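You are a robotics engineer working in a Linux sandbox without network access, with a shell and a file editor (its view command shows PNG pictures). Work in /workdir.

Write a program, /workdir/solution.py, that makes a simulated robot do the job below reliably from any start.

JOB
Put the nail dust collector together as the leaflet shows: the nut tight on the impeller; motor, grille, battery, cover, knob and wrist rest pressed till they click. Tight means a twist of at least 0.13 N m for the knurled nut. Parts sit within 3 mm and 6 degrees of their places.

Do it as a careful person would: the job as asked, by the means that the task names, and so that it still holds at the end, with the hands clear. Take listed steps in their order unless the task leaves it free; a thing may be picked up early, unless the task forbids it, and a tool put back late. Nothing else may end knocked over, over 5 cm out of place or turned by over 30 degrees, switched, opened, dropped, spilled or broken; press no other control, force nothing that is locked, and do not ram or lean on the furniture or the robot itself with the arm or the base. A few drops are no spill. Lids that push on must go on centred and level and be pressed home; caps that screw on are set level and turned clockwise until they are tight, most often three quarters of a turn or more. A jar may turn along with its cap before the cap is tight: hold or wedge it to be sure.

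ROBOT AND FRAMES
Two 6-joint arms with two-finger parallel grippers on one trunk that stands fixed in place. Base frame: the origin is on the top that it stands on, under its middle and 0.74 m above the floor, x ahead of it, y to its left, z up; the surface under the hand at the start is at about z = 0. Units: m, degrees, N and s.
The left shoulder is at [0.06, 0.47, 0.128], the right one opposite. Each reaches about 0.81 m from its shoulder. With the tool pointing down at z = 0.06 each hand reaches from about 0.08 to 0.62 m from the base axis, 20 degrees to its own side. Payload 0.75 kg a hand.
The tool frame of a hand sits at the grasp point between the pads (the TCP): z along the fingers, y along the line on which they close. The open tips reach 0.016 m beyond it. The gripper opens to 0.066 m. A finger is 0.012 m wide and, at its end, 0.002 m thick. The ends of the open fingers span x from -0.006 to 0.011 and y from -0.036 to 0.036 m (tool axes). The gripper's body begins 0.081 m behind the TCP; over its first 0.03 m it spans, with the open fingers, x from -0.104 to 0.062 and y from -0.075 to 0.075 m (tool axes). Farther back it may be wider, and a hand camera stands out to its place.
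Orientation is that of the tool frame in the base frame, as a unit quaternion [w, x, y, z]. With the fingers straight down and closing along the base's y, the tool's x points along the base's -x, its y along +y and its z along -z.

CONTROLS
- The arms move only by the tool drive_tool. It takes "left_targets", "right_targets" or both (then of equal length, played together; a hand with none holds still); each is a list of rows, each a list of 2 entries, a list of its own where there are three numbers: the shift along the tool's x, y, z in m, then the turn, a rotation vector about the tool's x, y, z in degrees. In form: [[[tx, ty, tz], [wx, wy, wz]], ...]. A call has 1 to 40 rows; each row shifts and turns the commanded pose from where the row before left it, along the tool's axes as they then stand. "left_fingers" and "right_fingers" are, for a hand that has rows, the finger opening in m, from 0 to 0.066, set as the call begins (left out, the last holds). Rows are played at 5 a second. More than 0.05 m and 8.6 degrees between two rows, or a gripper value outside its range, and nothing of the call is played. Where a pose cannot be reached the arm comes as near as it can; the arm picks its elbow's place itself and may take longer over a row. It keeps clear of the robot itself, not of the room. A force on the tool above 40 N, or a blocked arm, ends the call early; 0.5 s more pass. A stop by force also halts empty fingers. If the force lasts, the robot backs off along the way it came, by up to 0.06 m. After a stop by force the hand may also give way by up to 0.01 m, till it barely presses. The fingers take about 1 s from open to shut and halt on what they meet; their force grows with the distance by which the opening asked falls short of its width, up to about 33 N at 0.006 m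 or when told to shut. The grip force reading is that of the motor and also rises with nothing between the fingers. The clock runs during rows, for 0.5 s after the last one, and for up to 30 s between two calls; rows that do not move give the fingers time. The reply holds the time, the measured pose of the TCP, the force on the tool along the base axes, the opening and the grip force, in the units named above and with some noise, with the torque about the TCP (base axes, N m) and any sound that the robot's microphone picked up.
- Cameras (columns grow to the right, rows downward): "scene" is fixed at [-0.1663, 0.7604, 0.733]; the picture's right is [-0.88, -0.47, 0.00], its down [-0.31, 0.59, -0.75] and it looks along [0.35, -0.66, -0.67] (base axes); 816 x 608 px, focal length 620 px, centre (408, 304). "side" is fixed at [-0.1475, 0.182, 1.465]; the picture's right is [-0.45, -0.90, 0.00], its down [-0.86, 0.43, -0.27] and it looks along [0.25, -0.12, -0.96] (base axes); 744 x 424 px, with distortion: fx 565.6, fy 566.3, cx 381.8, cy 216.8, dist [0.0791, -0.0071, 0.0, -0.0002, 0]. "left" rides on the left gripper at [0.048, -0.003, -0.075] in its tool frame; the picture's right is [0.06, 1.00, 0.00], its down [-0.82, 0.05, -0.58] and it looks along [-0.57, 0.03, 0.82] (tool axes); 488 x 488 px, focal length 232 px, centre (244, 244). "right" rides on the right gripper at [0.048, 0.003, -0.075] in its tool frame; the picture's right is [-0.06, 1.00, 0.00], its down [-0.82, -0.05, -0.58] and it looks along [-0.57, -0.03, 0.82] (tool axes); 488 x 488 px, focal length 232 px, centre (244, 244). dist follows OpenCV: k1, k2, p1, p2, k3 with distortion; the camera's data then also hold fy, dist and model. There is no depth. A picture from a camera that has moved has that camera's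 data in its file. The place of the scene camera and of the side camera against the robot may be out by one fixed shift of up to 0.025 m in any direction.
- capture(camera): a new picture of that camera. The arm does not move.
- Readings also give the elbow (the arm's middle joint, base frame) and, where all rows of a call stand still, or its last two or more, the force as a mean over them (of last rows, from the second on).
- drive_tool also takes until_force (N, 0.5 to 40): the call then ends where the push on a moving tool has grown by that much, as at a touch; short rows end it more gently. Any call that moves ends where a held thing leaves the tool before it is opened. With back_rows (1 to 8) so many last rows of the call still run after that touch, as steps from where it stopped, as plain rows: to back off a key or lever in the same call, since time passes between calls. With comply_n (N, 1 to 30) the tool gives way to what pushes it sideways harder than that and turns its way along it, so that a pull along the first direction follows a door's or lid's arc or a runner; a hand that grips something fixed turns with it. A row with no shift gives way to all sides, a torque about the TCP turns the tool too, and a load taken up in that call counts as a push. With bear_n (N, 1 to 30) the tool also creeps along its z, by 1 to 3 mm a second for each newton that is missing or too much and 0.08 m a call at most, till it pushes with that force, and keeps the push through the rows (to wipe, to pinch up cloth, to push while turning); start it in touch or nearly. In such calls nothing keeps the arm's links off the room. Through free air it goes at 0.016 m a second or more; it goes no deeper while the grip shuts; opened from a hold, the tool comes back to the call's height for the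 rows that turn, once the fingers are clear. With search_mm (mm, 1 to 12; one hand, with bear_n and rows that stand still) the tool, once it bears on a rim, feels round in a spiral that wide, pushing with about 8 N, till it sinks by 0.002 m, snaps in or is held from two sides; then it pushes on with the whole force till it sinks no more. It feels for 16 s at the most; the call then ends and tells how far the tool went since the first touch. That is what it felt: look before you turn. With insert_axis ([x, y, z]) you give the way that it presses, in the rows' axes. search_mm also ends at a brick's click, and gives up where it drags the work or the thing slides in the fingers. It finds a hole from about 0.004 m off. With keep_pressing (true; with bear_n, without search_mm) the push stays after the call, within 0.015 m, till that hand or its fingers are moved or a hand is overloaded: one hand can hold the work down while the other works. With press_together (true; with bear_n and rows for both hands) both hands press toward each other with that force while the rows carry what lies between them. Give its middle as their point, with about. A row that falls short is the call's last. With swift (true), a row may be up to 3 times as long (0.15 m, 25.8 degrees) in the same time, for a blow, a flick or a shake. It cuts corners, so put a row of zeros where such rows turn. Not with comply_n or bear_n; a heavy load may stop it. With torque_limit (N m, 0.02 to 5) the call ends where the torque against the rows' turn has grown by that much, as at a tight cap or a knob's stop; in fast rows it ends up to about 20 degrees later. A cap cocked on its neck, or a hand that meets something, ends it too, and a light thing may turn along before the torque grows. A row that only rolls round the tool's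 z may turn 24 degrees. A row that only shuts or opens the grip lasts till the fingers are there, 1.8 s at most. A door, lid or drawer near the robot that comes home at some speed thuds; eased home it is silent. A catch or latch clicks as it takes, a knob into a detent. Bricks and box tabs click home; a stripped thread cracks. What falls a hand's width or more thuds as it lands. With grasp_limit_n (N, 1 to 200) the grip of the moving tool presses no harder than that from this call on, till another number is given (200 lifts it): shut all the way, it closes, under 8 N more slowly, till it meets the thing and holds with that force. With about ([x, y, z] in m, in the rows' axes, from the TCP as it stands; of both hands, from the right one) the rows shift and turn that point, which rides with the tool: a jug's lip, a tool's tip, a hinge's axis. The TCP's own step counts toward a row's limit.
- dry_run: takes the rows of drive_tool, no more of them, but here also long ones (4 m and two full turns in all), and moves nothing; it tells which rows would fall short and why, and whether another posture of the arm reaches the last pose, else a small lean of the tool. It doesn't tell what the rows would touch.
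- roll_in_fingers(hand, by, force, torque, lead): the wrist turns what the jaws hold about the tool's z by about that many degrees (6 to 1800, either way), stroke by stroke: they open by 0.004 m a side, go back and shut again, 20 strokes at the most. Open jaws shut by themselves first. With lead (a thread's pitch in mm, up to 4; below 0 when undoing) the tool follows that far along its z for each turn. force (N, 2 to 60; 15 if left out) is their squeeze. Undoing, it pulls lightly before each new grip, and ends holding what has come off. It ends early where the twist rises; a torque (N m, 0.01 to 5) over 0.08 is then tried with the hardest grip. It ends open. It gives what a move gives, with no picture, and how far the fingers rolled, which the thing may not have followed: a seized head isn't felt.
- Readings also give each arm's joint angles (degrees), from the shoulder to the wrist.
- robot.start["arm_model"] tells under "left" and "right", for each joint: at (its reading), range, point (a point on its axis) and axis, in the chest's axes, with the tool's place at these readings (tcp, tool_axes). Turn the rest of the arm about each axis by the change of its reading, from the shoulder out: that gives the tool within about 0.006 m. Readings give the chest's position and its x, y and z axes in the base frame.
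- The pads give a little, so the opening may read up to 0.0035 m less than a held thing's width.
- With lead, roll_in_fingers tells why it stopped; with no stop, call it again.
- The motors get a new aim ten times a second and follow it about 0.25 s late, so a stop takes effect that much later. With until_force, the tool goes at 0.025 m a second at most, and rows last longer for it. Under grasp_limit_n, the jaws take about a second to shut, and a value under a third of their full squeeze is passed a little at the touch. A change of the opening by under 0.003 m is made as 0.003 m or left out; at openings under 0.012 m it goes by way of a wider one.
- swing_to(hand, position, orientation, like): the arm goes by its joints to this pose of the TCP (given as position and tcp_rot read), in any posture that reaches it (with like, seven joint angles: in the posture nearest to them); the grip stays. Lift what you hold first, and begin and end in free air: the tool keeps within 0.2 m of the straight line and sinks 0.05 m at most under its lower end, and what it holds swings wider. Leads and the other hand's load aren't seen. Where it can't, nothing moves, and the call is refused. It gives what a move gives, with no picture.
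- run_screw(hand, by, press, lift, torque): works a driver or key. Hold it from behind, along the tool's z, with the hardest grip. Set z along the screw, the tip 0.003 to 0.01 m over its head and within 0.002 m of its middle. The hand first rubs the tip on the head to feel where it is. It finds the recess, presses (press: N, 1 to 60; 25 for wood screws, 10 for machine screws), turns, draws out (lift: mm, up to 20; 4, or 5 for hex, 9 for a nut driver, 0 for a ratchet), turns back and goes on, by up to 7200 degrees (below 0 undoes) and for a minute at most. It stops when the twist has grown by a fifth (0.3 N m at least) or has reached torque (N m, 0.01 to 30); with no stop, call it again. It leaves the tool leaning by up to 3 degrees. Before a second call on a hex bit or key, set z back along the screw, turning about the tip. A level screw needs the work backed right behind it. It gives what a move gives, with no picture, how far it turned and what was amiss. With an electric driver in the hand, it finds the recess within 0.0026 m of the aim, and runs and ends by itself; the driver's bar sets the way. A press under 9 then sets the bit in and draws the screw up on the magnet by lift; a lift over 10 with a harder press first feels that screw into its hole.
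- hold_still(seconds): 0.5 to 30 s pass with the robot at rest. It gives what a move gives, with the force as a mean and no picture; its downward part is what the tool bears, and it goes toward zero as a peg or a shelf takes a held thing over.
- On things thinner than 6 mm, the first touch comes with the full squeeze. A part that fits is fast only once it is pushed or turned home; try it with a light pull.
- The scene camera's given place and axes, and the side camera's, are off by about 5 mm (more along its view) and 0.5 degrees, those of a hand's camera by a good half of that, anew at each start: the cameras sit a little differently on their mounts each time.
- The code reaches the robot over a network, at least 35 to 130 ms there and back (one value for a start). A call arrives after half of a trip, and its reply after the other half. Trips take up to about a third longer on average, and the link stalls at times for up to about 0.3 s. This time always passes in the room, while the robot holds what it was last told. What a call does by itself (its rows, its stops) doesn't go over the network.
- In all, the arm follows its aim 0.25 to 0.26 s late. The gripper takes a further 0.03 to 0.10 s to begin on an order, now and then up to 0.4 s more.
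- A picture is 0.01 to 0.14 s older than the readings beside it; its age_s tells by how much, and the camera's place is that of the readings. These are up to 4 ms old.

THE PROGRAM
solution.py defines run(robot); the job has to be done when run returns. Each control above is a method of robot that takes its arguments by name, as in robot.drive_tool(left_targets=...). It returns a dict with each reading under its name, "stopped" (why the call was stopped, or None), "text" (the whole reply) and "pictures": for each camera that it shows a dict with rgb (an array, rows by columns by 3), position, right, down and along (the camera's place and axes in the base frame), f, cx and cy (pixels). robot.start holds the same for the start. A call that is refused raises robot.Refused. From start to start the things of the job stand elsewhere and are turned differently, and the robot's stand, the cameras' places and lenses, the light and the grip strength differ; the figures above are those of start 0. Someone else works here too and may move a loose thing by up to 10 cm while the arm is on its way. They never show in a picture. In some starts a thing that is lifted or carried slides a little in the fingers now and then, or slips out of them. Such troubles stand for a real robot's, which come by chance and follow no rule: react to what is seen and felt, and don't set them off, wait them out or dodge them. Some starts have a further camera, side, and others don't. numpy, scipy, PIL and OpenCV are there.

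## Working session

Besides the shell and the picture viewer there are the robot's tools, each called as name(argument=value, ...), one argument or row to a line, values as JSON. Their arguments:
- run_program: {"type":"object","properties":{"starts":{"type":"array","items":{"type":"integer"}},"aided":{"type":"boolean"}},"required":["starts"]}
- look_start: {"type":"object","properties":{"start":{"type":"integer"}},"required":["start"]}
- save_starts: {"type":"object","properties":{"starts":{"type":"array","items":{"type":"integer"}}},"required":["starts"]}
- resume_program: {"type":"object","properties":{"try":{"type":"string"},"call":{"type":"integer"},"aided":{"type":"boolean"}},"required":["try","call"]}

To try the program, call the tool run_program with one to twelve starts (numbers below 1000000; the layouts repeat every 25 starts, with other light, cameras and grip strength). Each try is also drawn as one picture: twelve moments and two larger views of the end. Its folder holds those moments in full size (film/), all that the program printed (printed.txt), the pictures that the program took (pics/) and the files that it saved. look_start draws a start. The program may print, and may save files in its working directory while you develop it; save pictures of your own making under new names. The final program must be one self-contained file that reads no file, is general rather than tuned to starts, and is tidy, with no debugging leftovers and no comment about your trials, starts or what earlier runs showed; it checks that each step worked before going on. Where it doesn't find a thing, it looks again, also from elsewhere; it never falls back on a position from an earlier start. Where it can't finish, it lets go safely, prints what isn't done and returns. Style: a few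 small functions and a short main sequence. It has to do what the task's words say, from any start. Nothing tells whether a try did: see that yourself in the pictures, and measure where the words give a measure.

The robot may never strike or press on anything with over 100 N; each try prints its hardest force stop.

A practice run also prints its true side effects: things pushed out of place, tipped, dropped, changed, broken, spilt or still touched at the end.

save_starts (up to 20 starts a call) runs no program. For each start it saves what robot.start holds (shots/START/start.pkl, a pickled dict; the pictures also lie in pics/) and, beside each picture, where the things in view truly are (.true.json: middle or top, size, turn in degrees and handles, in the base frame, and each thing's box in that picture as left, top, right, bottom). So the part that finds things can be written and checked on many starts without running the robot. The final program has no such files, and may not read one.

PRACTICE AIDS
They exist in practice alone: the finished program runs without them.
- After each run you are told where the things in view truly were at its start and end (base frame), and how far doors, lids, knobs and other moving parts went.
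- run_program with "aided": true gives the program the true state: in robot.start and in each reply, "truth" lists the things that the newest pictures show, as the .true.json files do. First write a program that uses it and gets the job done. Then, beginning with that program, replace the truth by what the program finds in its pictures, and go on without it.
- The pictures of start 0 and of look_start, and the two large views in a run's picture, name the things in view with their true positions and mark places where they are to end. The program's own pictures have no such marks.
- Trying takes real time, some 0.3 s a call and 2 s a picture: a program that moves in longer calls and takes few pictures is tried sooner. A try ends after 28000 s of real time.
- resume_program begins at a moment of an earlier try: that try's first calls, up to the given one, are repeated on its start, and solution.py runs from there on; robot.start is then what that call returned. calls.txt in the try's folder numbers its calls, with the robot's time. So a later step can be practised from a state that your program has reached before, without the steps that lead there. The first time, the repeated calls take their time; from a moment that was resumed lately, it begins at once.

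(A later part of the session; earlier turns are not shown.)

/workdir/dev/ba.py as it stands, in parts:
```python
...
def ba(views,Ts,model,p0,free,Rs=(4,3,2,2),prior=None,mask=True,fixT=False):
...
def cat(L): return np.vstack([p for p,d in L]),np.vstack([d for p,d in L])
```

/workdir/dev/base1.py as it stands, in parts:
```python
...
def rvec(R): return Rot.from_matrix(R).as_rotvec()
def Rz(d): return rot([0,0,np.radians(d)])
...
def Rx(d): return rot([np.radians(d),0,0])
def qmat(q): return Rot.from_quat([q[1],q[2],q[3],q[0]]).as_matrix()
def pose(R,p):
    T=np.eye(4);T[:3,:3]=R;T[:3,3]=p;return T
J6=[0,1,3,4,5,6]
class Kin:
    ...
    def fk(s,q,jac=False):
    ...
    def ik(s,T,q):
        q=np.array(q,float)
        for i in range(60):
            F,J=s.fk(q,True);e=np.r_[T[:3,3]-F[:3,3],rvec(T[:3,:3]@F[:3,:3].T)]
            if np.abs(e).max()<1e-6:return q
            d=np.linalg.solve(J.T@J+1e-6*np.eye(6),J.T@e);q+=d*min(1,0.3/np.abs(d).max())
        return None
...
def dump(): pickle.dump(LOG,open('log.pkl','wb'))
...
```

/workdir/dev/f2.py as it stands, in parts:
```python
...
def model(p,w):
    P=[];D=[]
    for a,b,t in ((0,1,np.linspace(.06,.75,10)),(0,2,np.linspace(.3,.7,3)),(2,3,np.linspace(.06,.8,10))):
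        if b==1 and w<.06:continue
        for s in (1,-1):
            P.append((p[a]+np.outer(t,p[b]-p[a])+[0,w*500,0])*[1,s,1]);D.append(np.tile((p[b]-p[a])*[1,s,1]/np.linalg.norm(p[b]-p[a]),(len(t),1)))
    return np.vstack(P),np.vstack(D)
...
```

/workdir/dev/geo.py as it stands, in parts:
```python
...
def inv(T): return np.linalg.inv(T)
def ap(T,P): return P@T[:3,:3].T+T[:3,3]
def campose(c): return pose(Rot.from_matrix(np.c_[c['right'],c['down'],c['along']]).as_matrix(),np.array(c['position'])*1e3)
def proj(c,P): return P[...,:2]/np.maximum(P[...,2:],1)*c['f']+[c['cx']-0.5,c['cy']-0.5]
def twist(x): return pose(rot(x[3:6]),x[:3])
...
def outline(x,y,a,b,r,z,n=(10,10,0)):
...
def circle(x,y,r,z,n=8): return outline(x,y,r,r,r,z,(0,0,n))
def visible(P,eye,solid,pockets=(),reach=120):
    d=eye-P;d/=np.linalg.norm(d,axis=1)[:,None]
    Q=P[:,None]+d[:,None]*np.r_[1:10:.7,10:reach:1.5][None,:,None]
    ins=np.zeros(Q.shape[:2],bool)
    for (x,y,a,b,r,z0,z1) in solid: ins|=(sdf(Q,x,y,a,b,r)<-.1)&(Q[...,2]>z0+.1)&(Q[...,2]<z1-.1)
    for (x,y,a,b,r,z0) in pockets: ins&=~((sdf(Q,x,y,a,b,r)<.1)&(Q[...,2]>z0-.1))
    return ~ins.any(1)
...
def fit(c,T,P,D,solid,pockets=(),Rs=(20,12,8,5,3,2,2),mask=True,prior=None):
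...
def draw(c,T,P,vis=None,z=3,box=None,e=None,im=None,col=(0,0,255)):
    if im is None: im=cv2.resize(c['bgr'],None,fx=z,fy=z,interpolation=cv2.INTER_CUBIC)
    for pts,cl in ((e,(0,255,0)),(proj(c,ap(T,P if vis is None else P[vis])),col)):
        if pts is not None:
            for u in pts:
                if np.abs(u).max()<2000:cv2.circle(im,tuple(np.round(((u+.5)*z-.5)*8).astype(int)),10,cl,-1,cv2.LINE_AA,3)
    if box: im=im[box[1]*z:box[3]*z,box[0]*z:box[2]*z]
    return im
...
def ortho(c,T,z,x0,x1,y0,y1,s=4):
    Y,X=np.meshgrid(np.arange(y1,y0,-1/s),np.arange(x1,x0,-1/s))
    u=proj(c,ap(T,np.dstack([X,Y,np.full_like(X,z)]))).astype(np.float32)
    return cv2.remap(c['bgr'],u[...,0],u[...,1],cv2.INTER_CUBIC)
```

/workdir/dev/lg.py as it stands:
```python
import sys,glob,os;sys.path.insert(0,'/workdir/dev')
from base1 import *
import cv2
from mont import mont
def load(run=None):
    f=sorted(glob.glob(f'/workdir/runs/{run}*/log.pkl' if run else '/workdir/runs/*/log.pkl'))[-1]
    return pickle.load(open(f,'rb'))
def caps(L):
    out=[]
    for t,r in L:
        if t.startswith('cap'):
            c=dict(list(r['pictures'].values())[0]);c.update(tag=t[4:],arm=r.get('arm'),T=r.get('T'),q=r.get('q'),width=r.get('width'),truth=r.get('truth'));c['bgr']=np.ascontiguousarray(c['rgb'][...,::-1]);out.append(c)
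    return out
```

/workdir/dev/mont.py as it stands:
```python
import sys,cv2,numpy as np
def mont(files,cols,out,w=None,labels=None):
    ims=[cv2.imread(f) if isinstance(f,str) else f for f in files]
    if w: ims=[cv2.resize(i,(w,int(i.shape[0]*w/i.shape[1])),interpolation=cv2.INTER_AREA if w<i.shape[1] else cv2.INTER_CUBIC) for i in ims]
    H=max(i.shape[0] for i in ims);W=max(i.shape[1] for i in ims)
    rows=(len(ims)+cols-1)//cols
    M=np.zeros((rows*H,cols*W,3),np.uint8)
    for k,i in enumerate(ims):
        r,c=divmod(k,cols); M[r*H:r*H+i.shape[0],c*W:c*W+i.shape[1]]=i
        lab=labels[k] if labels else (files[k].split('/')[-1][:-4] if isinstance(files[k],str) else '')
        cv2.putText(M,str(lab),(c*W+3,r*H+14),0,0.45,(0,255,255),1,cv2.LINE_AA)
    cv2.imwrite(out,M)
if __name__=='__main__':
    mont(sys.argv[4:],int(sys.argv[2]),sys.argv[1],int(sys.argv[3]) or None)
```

```bash
cd /workdir; cat > dev/st.py <<'E'
from lg import *
for run in ('004','006_start2','006_start11','006_start13'):
  L=load(run)
  for arm in ('right','left'):
    k=Kin(L[0][1],arm);E=[];TAU=[]
    for t,r in L:
        if r.get('arm')==arm and 'cmd' in r:
            q=k.ik(pose(qmat(r[arm+'_tcp_rot']),r[arm+'_position']),np.radians(r[arm+'_joint angles'])[J6]);c=k.ik(r['cmd'],q)
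            T,J=k.fk(q,True);E.append(c-q);TAU.append(J.T@np.r_[r[arm+'_ft_force'],r[arm+'_wrist_torque']])
    if len(E)<10:continue
    E=np.array(E);TAU=np.array(TAU)
    print(run,arm,len(E),'K',np.round([np.polyfit(E[:,j],TAU[:,j],1)[0] for j in range(6)],1),'corr',np.round([np.corrcoef(E[:,j],TAU[:,j])[0,1] for j in range(6)],2),'sd deg',np.round(np.degrees(E.std(0)),2),'mean',np.round(np.degrees(E.mean(0)),2),'tau sd',np.round(TAU.std(0),2))
E
python3 dev/st.py
cat > dev/p1.py <<'E'
from ba import *
LL=load('005');C=caps(LL);TT,_=pickle.load(open('dev/Ts3.pkl','rb'))
W={}
for arm,ks,H in (('right',range(10),pose(np.eye(3),[260,-50,-1])),('left',range(22,26),pose(Rz(9),[277,-62,-1]))):
    k=Kin(LL[0][1],arm)
    def cam(c,x):
        q=k.ik(c['T'],c['q']);F0=k.fk(q);F=k.fk(q+np.radians(x[:6]));F0[:3,3]*=1e3;F[:3,3]*=1e3
        return F@inv(F0)@campose(c)@twist(np.r_[x[6:9],np.radians(x[9:12])])
    def err(x):
        o=[]
        for j in ks:
            A=H@inv(TT[j]);B=cam(C[j],x);o.append(np.r_[A[:3,3]-B[:3,3],np.degrees(rvec(A[:3,:3]@B[:3,:3].T))])
        return np.array(o)
    r=least_squares(lambda x:np.r_[(err(x)/[.7,.7,.7,.2,.2,.2]).ravel(),x/[3,3,3,3,3,3,2,2,3,.2,.2,.2]],np.zeros(12));print(r.x,err(r.x).std(0))
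    for j,c in enumerate(C):
        if c['arm']==arm:W[j]=cam(c,r.x)
pickle.dump(W,open('dev/W005.pkl','wb'))
ims=[];lab=[]
for k,(x,y),z,h in ((13,(166,-293),15,30),(14,(166,-293),15,30),(14,(128,-285),9,20),(16,(128,-285),9,20),(17,(59,-129),16,20),(18,(59,-129),16,20),(19,(222,-394),16,50),(20,(222,-394),16,50),(26,(333,190),12,60),(27,(333,190),12,60),(28,(137,173),14,75),(29,(137,173),14,75),(30,(265,444),6,100),(31,(265,444),6,100),(21,(368,-378),26,100)):
    ims.append(ortho(C[k],inv(W[k]),z,x-h,x+h,y-h,y+h,190/h));lab.append(f'{k} +-{h}mm')
mont(ims,5,'dev/m.png',labels=lab)
E
python3 dev/p1.py
```

```text
004 right 152 K [-28.7 -57.6 -77.6 -30.6 -37.  -11.4] corr [-0.59 -0.72 -0.52 -0.54 -0.34 -0.67] sd deg [0.33 0.61 0.4  0.21 0.29 0.26] mean [-0.03 -0.34 -0.1   0.56 -0.06 -0.2 ] tau sd [0.29 0.85 1.04 0.21 0.54 0.08]
006_start2 right 19 K [  -3.9   19.9 -241.9   -2.    44.    -6.5] corr [-0.09  0.43 -0.89 -0.13  0.12 -0.73] sd deg [0.31 0.52 0.41 0.41 0.18 0.46] mean [ 0.27  0.1  -0.4  -0.11  0.15  0.24] tau sd [0.25 0.42 1.94 0.11 1.17 0.07]
006_start2 left 19 K [  11.    21.7 -174.3   -5.3   79.6   -0.4] corr [ 0.28  0.46 -0.83 -0.31  0.28 -0.06] sd deg [0.36 0.43 0.48 0.49 0.22 0.54] mean [ 0.21  0.13 -0.39 -0.19  0.09  0.16] tau sd [0.25 0.36 1.76 0.15 1.06 0.06]
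006_start11 right 19 K [ -33.7   16.1 -163.7   -3.8  -22.6   -2.6] corr [-0.38  0.42 -0.8  -0.17 -0.11 -0.25] sd deg [0.2  0.6  0.51 0.42 0.29 0.36] mean [-0.12 -0.16 -0.05  0.3  -0.03 -0.14] tau sd [0.31 0.4  1.81 0.16 1.08 0.07]
006_start11 left 19 K [ -18.    11.9 -143.5    0.6   -6.9   -1.2] corr [-0.41  0.3  -0.83  0.03 -0.03 -0.16] sd deg [0.38 0.55 0.55 0.49 0.25 0.49] mean [ 0.04  0.23 -0.42 -0.23  0.22  0.05] tau sd [0.29 0.38 1.66 0.14 1.03 0.06]
006_start13 right 19 K [ -11.4   16.  -101.7    3.7  -50.    -2.3] corr [-0.3   0.4  -0.53  0.17 -0.22 -0.31] sd deg [0.4  0.51 0.5  0.4  0.26 0.53] mean [ 0.11  0.12 -0.34 -0.07  0.14  0.19] tau sd [0.26 0.35 1.66 0.16 1.03 0.07]
006_start13 left 19 K [   2.7   10.9 -110.7   -6.6  -54.7   -4.2] corr [ 0.05  0.2  -0.59 -0.46 -0.26 -0.33] sd deg [0.23 0.48 0.51 0.47 0.27 0.38] mean [ 0.12  0.13 -0.3  -0.12  0.13 -0.01] tau sd [0.21 0.45 1.68 0.12 1.01 0.08]
[ 0.5068  0.7549 -0.5831 -1.5904  0.3597  4.6592 -0.889  -0.313  -4.1735 -0.0105  0.0393  0.0597] [0.6243 0.3572 0.4119 0.0697 0.066  0.0261]
[ 0.4713  0.2638 -0.2896 -1.4476  0.2448 -1.717  -2.6892 -1.7961 -0.7679 -0.0339 -0.0687 -0.0111] [0.3014 0.2236 0.1416 0.0199 0.0662 0.0772]
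```

View /workdir/dev/m.png

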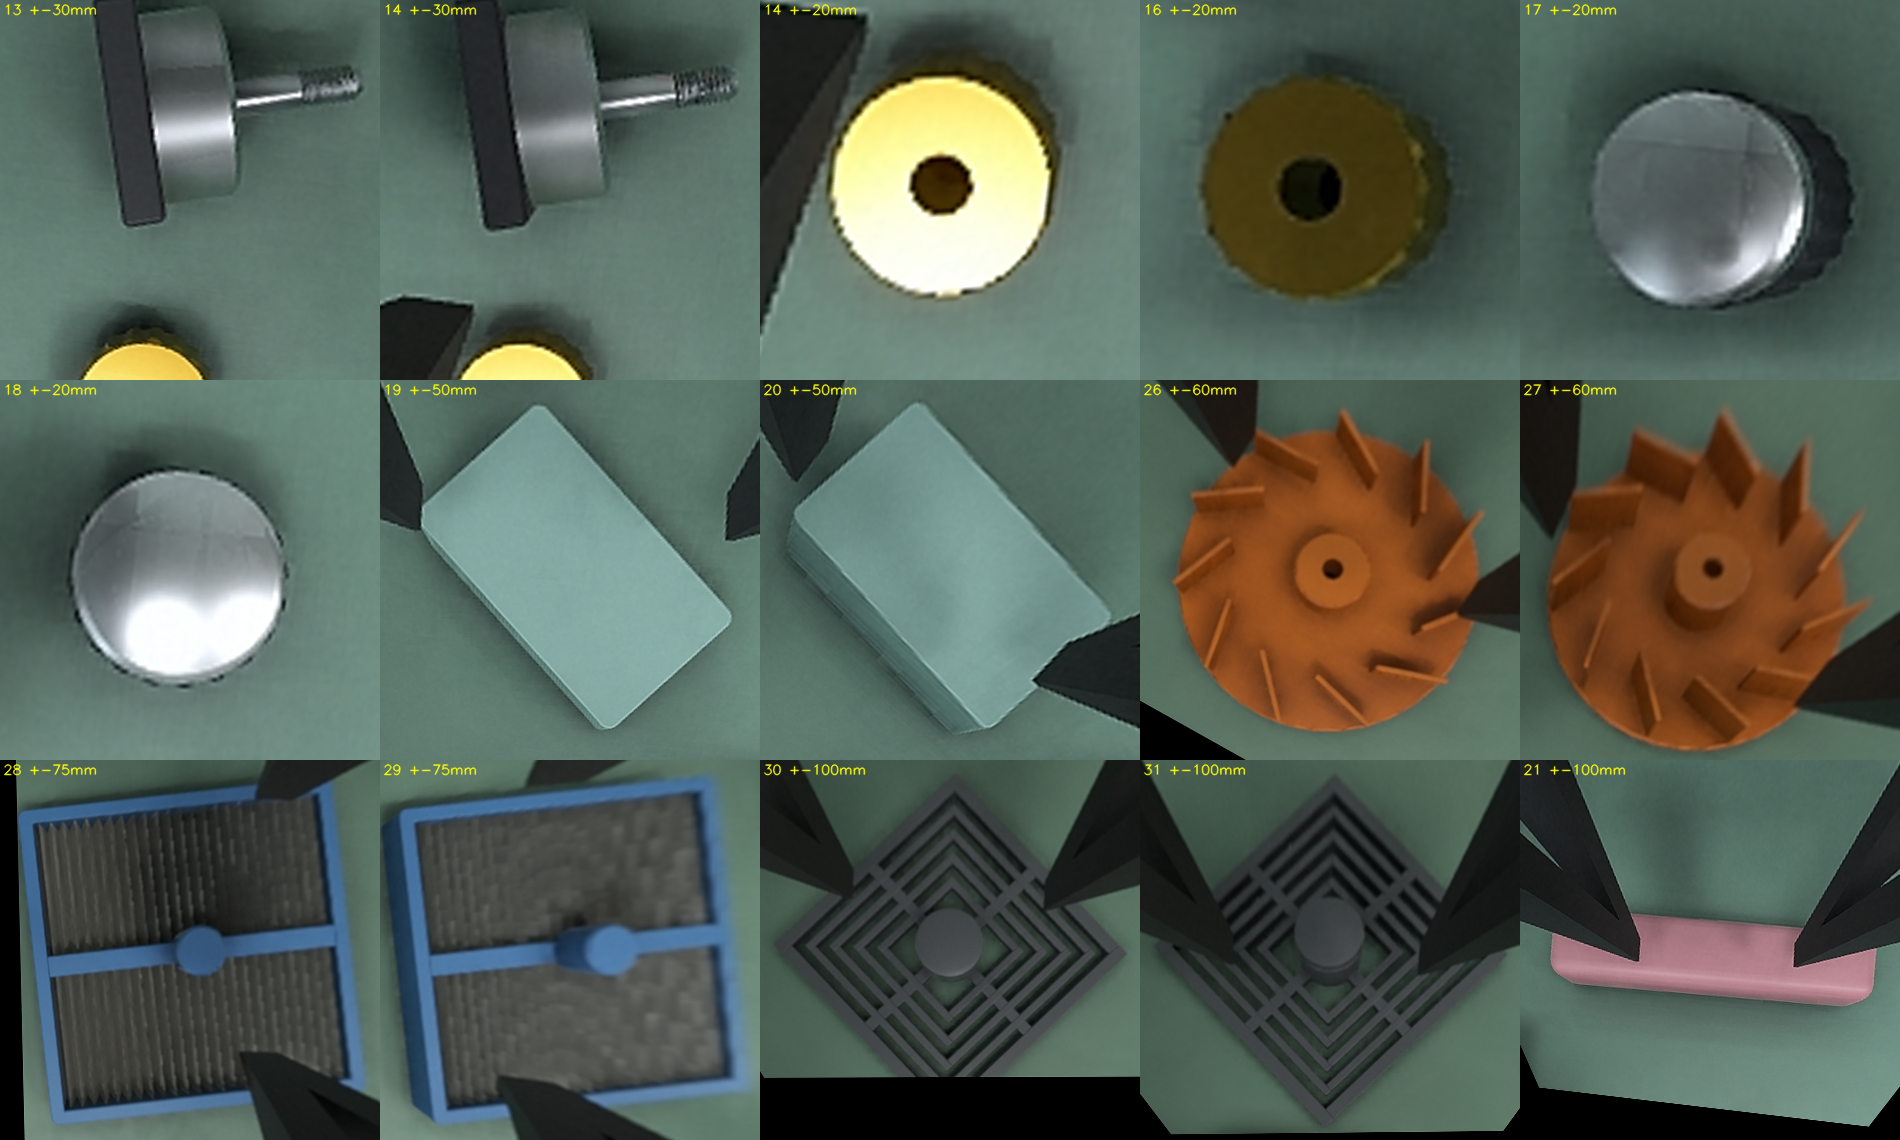

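```bash
cd /workdir; cat > dev/p2.py <<'E'
from ba import *
LL=load('005');C=caps(LL);W=pickle.load(open('dev/W005.pkl','rb'))
ims=[]
def do(name,ks,E,model,p0,free,box,Rs0=(10,6,4,3),flat=True):
    P,D,s,pk=model(p0);Ts=[]
    def prior(j,T):
        A=W[ks[j]]@T;return np.r_[(A[2,:3]-E[2,:3])/(.003 if flat else .03),(A[2,3]-E[2,3])/1.]*.5
    for j,k in enumerate(ks): Ts.append(fit(C[k],inv(W[k])@E,P,D,s,pk,Rs=Rs0,mask=name!='grille',prior=lambda T:prior(j,T)*3)[0])
    print(name,end=' ');p,Ts=ba([C[k] for k in ks],Ts,model,p0,free,Rs=(3,2,2),prior=prior,mask=name!='grille')
    P,D,s,pk=model(p)
    for k,T in zip(ks,Ts):
        A=W[k]@T;print('   ',A[:3,3],A[2,:3])
    for k,T in list(zip(ks,Ts))[-2:]:
        u=proj(C[k],ap(T,P));m=((u.min(0)+u.max(0))/2).astype(int);h=box;m=np.clip(m,h,488-h)
        ims.append(cv2.resize(draw(C[k],T,P,visible(P,inv(T)[:3,3],s,pk),z=max(2,200//h),box=(m[0]-h,m[1]-h,m[0]+h,m[1]+h)),(400,400)))
O=lambda p:type('o',(),p)
def cyl(r,z0,z1):return (0,0,r,r,r,z0,z1)
def m(p):
    g=O(p);return *cat([circle(0,0,g.rt,9),circle(0,0,g.h,9,4),circle(0,0,g.rb,0)]),[cyl(11.5,0,9)],[]
do('nut',[14,16],pose(np.eye(3),[128,-285,0]),m,dict(rt=11.6,h=3.3,rb=12),['rt','h','rb'],40)
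def m(p):
    g=O(p);return *cat([circle(0,0,g.rt,g.z),circle(0,0,g.rb,0)]),[cyl(11.2,0,g.z)],[]
do('knob',[18,17],pose(np.eye(3),[59,-129,0]),m,dict(rt=11.3,z=16,rb=12),['rt','rb'],40)
def m(p):
    g=O(p);return *cat([outline(0,0,g.a,g.b,3,16,(12,7,1)),outline(0,0,g.a2,g.b2,3,0,(12,7,1))]),[(0,0,38,22,3,0,16)],[]
do('cover',[19,20],pose(Rz(42),[222,-394,0]),m,dict(a=38.5,b=22.5,a2=38.5,b2=22.5),['a','b','a2','b2'],100)
def m(p):
    g=O(p);return *cat([circle(0,0,g.R,g.z,16),circle(0,0,g.r,g.h),circle(0,0,g.k,g.h,4),circle(0,0,g.r,g.z)]),[cyl(g.R,0,g.z),cyl(g.r,0,g.h)],[]
do('impeller',[26,27],pose(np.eye(3),[333,190,0]),m,dict(R=52,z=2,r=12,h=12,k=3.2),['R','z','r','h','k'],110)
def m(p):
    g=O(p);return *cat([outline(0,0,62.5,62.5,0,g.z,(14,14,0)),outline(0,0,62.5,62.5,0,0,(14,14,0)),outline(0,0,g.i,g.i,0,g.z,(14,14,0)),outline(0,0,g.b,g.i,0,g.z,(0,14,0)),circle(0,0,g.r,g.h)]),[(0,0,62.5,62.5,0,0,g.z),cyl(g.r,0,g.h)],[]
do('filter',[28,29],pose(Rz(6),[137,173,0]),m,dict(z=12,i=57.5,b=4,r=9,h=26),['z','i','b','r','h'],150)
def m(p):
    g=O(p);return *cat([outline(0,0,66.5,66.5,0,g.z,(14,14,0)),outline(0,0,66.5,66.5,0,0,(14,14,0)),outline(0,0,g.i,g.i,0,g.z,(14,14,0)),circle(0,0,g.r,g.h)]),[(0,0,66.5,66.5,0,0,g.z),cyl(g.r,0,g.h)],[]
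do('grille',[30,31],pose(Rz(43),[265,444,0]),m,dict(z=5,i=60.5,r=16,h=17),['z','i','r','h'],160)
def m(p):
    g=O(p);L=[outline(0,0,g.a,g.a,1,0,(6,6,0)),outline(0,0,g.a,g.a,1,g.t,(6,6,0)),circle(0,0,g.r,g.h),circle(0,0,g.r,g.t),circle(0,0,g.s2,g.e,3)]
    for s in(1,-1):
        for r,zz in ((g.r,np.linspace(8,16,5)),(g.s,np.linspace(21,28,4)),(g.s2,np.linspace(31,38,4))):L.append((np.c_[0*zz+s*r,0*zz,zz],np.tile([0,0,1.],(len(zz),1))))
    return *cat(L),[(0,0,g.a,g.a,1,0,g.t),cyl(g.r,0,g.h),cyl(g.s,0,g.e)],[]
R=Rz(9)@Rx(90);R=Rz(9)@Rx(90)
do('motor',[13,14,15],pose(R,np.array([166,-293,16])-R@[0,0,20]+[6,0,0]),m,dict(a=16,t=6,r=15,h=19,s=2.5,s2=2.8,e=40),['t','r','h','s','s2','e'],55,Rs0=(14,10,6,4,3),flat=False)
mont(ims,5,'dev/m.png')
E
python3 dev/p2.py
```

```text
nut rt=11.62(10.45) h=3.25(2.92) rb=12.03(10.81) med res 0.08068734962406143
    [ 128.5825 -284.0309    0.0334] [ 0. -0.  1.]
    [ 128.2241 -282.8002   -0.0773] [0.     0.0001 1.    ]
knob rt=11.20(0.23) rb=11.20(0.34) med res 0.19333254428723334
    [  58.5793 -127.6478   -0.0004] [ 0. -0.  1.]
    [  58.2436 -127.6125   -0.1355] [-0.0003  0.      1.    ]
cover a=38.72(0.13) b=22.81(0.08) a2=38.38(0.19) b2=22.38(0.11) med res 0.06891129821943309
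    [ 222.819  -394.7046   -0.1378] [-0.0005  0.0247  0.9997]
    [ 223.4427 -394.5495   -0.1298] [-0.      0.0002  1.    ]
impeller R=46.80(5.28) z=13.37(12.74) r=10.55(1.18) h=22.61(11.56) k=2.82(0.33) med res 0.20782361931661578
    [329.1122 190.7706  -0.0855] [-0.0001 -0.0018  1.    ]
    [321.8896 195.1721   0.0927] [0.0013 0.0006 1.    ]
filter z=13.07(0.12) i=57.35(0.03) b=3.94(0.03) r=8.60(0.05) h=25.67(0.18) med res 0.13638074257201976
    [136.7205 172.3061   0.3045] [ 0.001  -0.0004  1.    ]
    [136.8932 172.7936   0.2259] [-0.0012  0.0324  0.9995]
grille z=4.95(0.37) i=59.71(0.04) r=16.45(0.03) h=16.45(0.38) med res 0.09459868578851983
    [265.741  444.1246   0.0592] [-0.003  -0.0002  1.    ]
    [265.7511 444.293    0.0688] [-0.0007 -0.0019  1.    ]
motor t=8.00(0.26) r=16.63(0.12) h=20.16(0.31) s=2.67(0.08) s2=2.94(0.09) e=42.75(0.45) med res 0.27358255059174547
    [ 170.3603 -260.7884  -87.0629] [ 0.0013  0.9967 -0.0815]
    [ 175.2199 -273.9379    5.9141] [-0.004   0.9883  0.1524]
    [ 173.7173 -257.2166   -3.9897] [0.0575 0.9859 0.1573]
```

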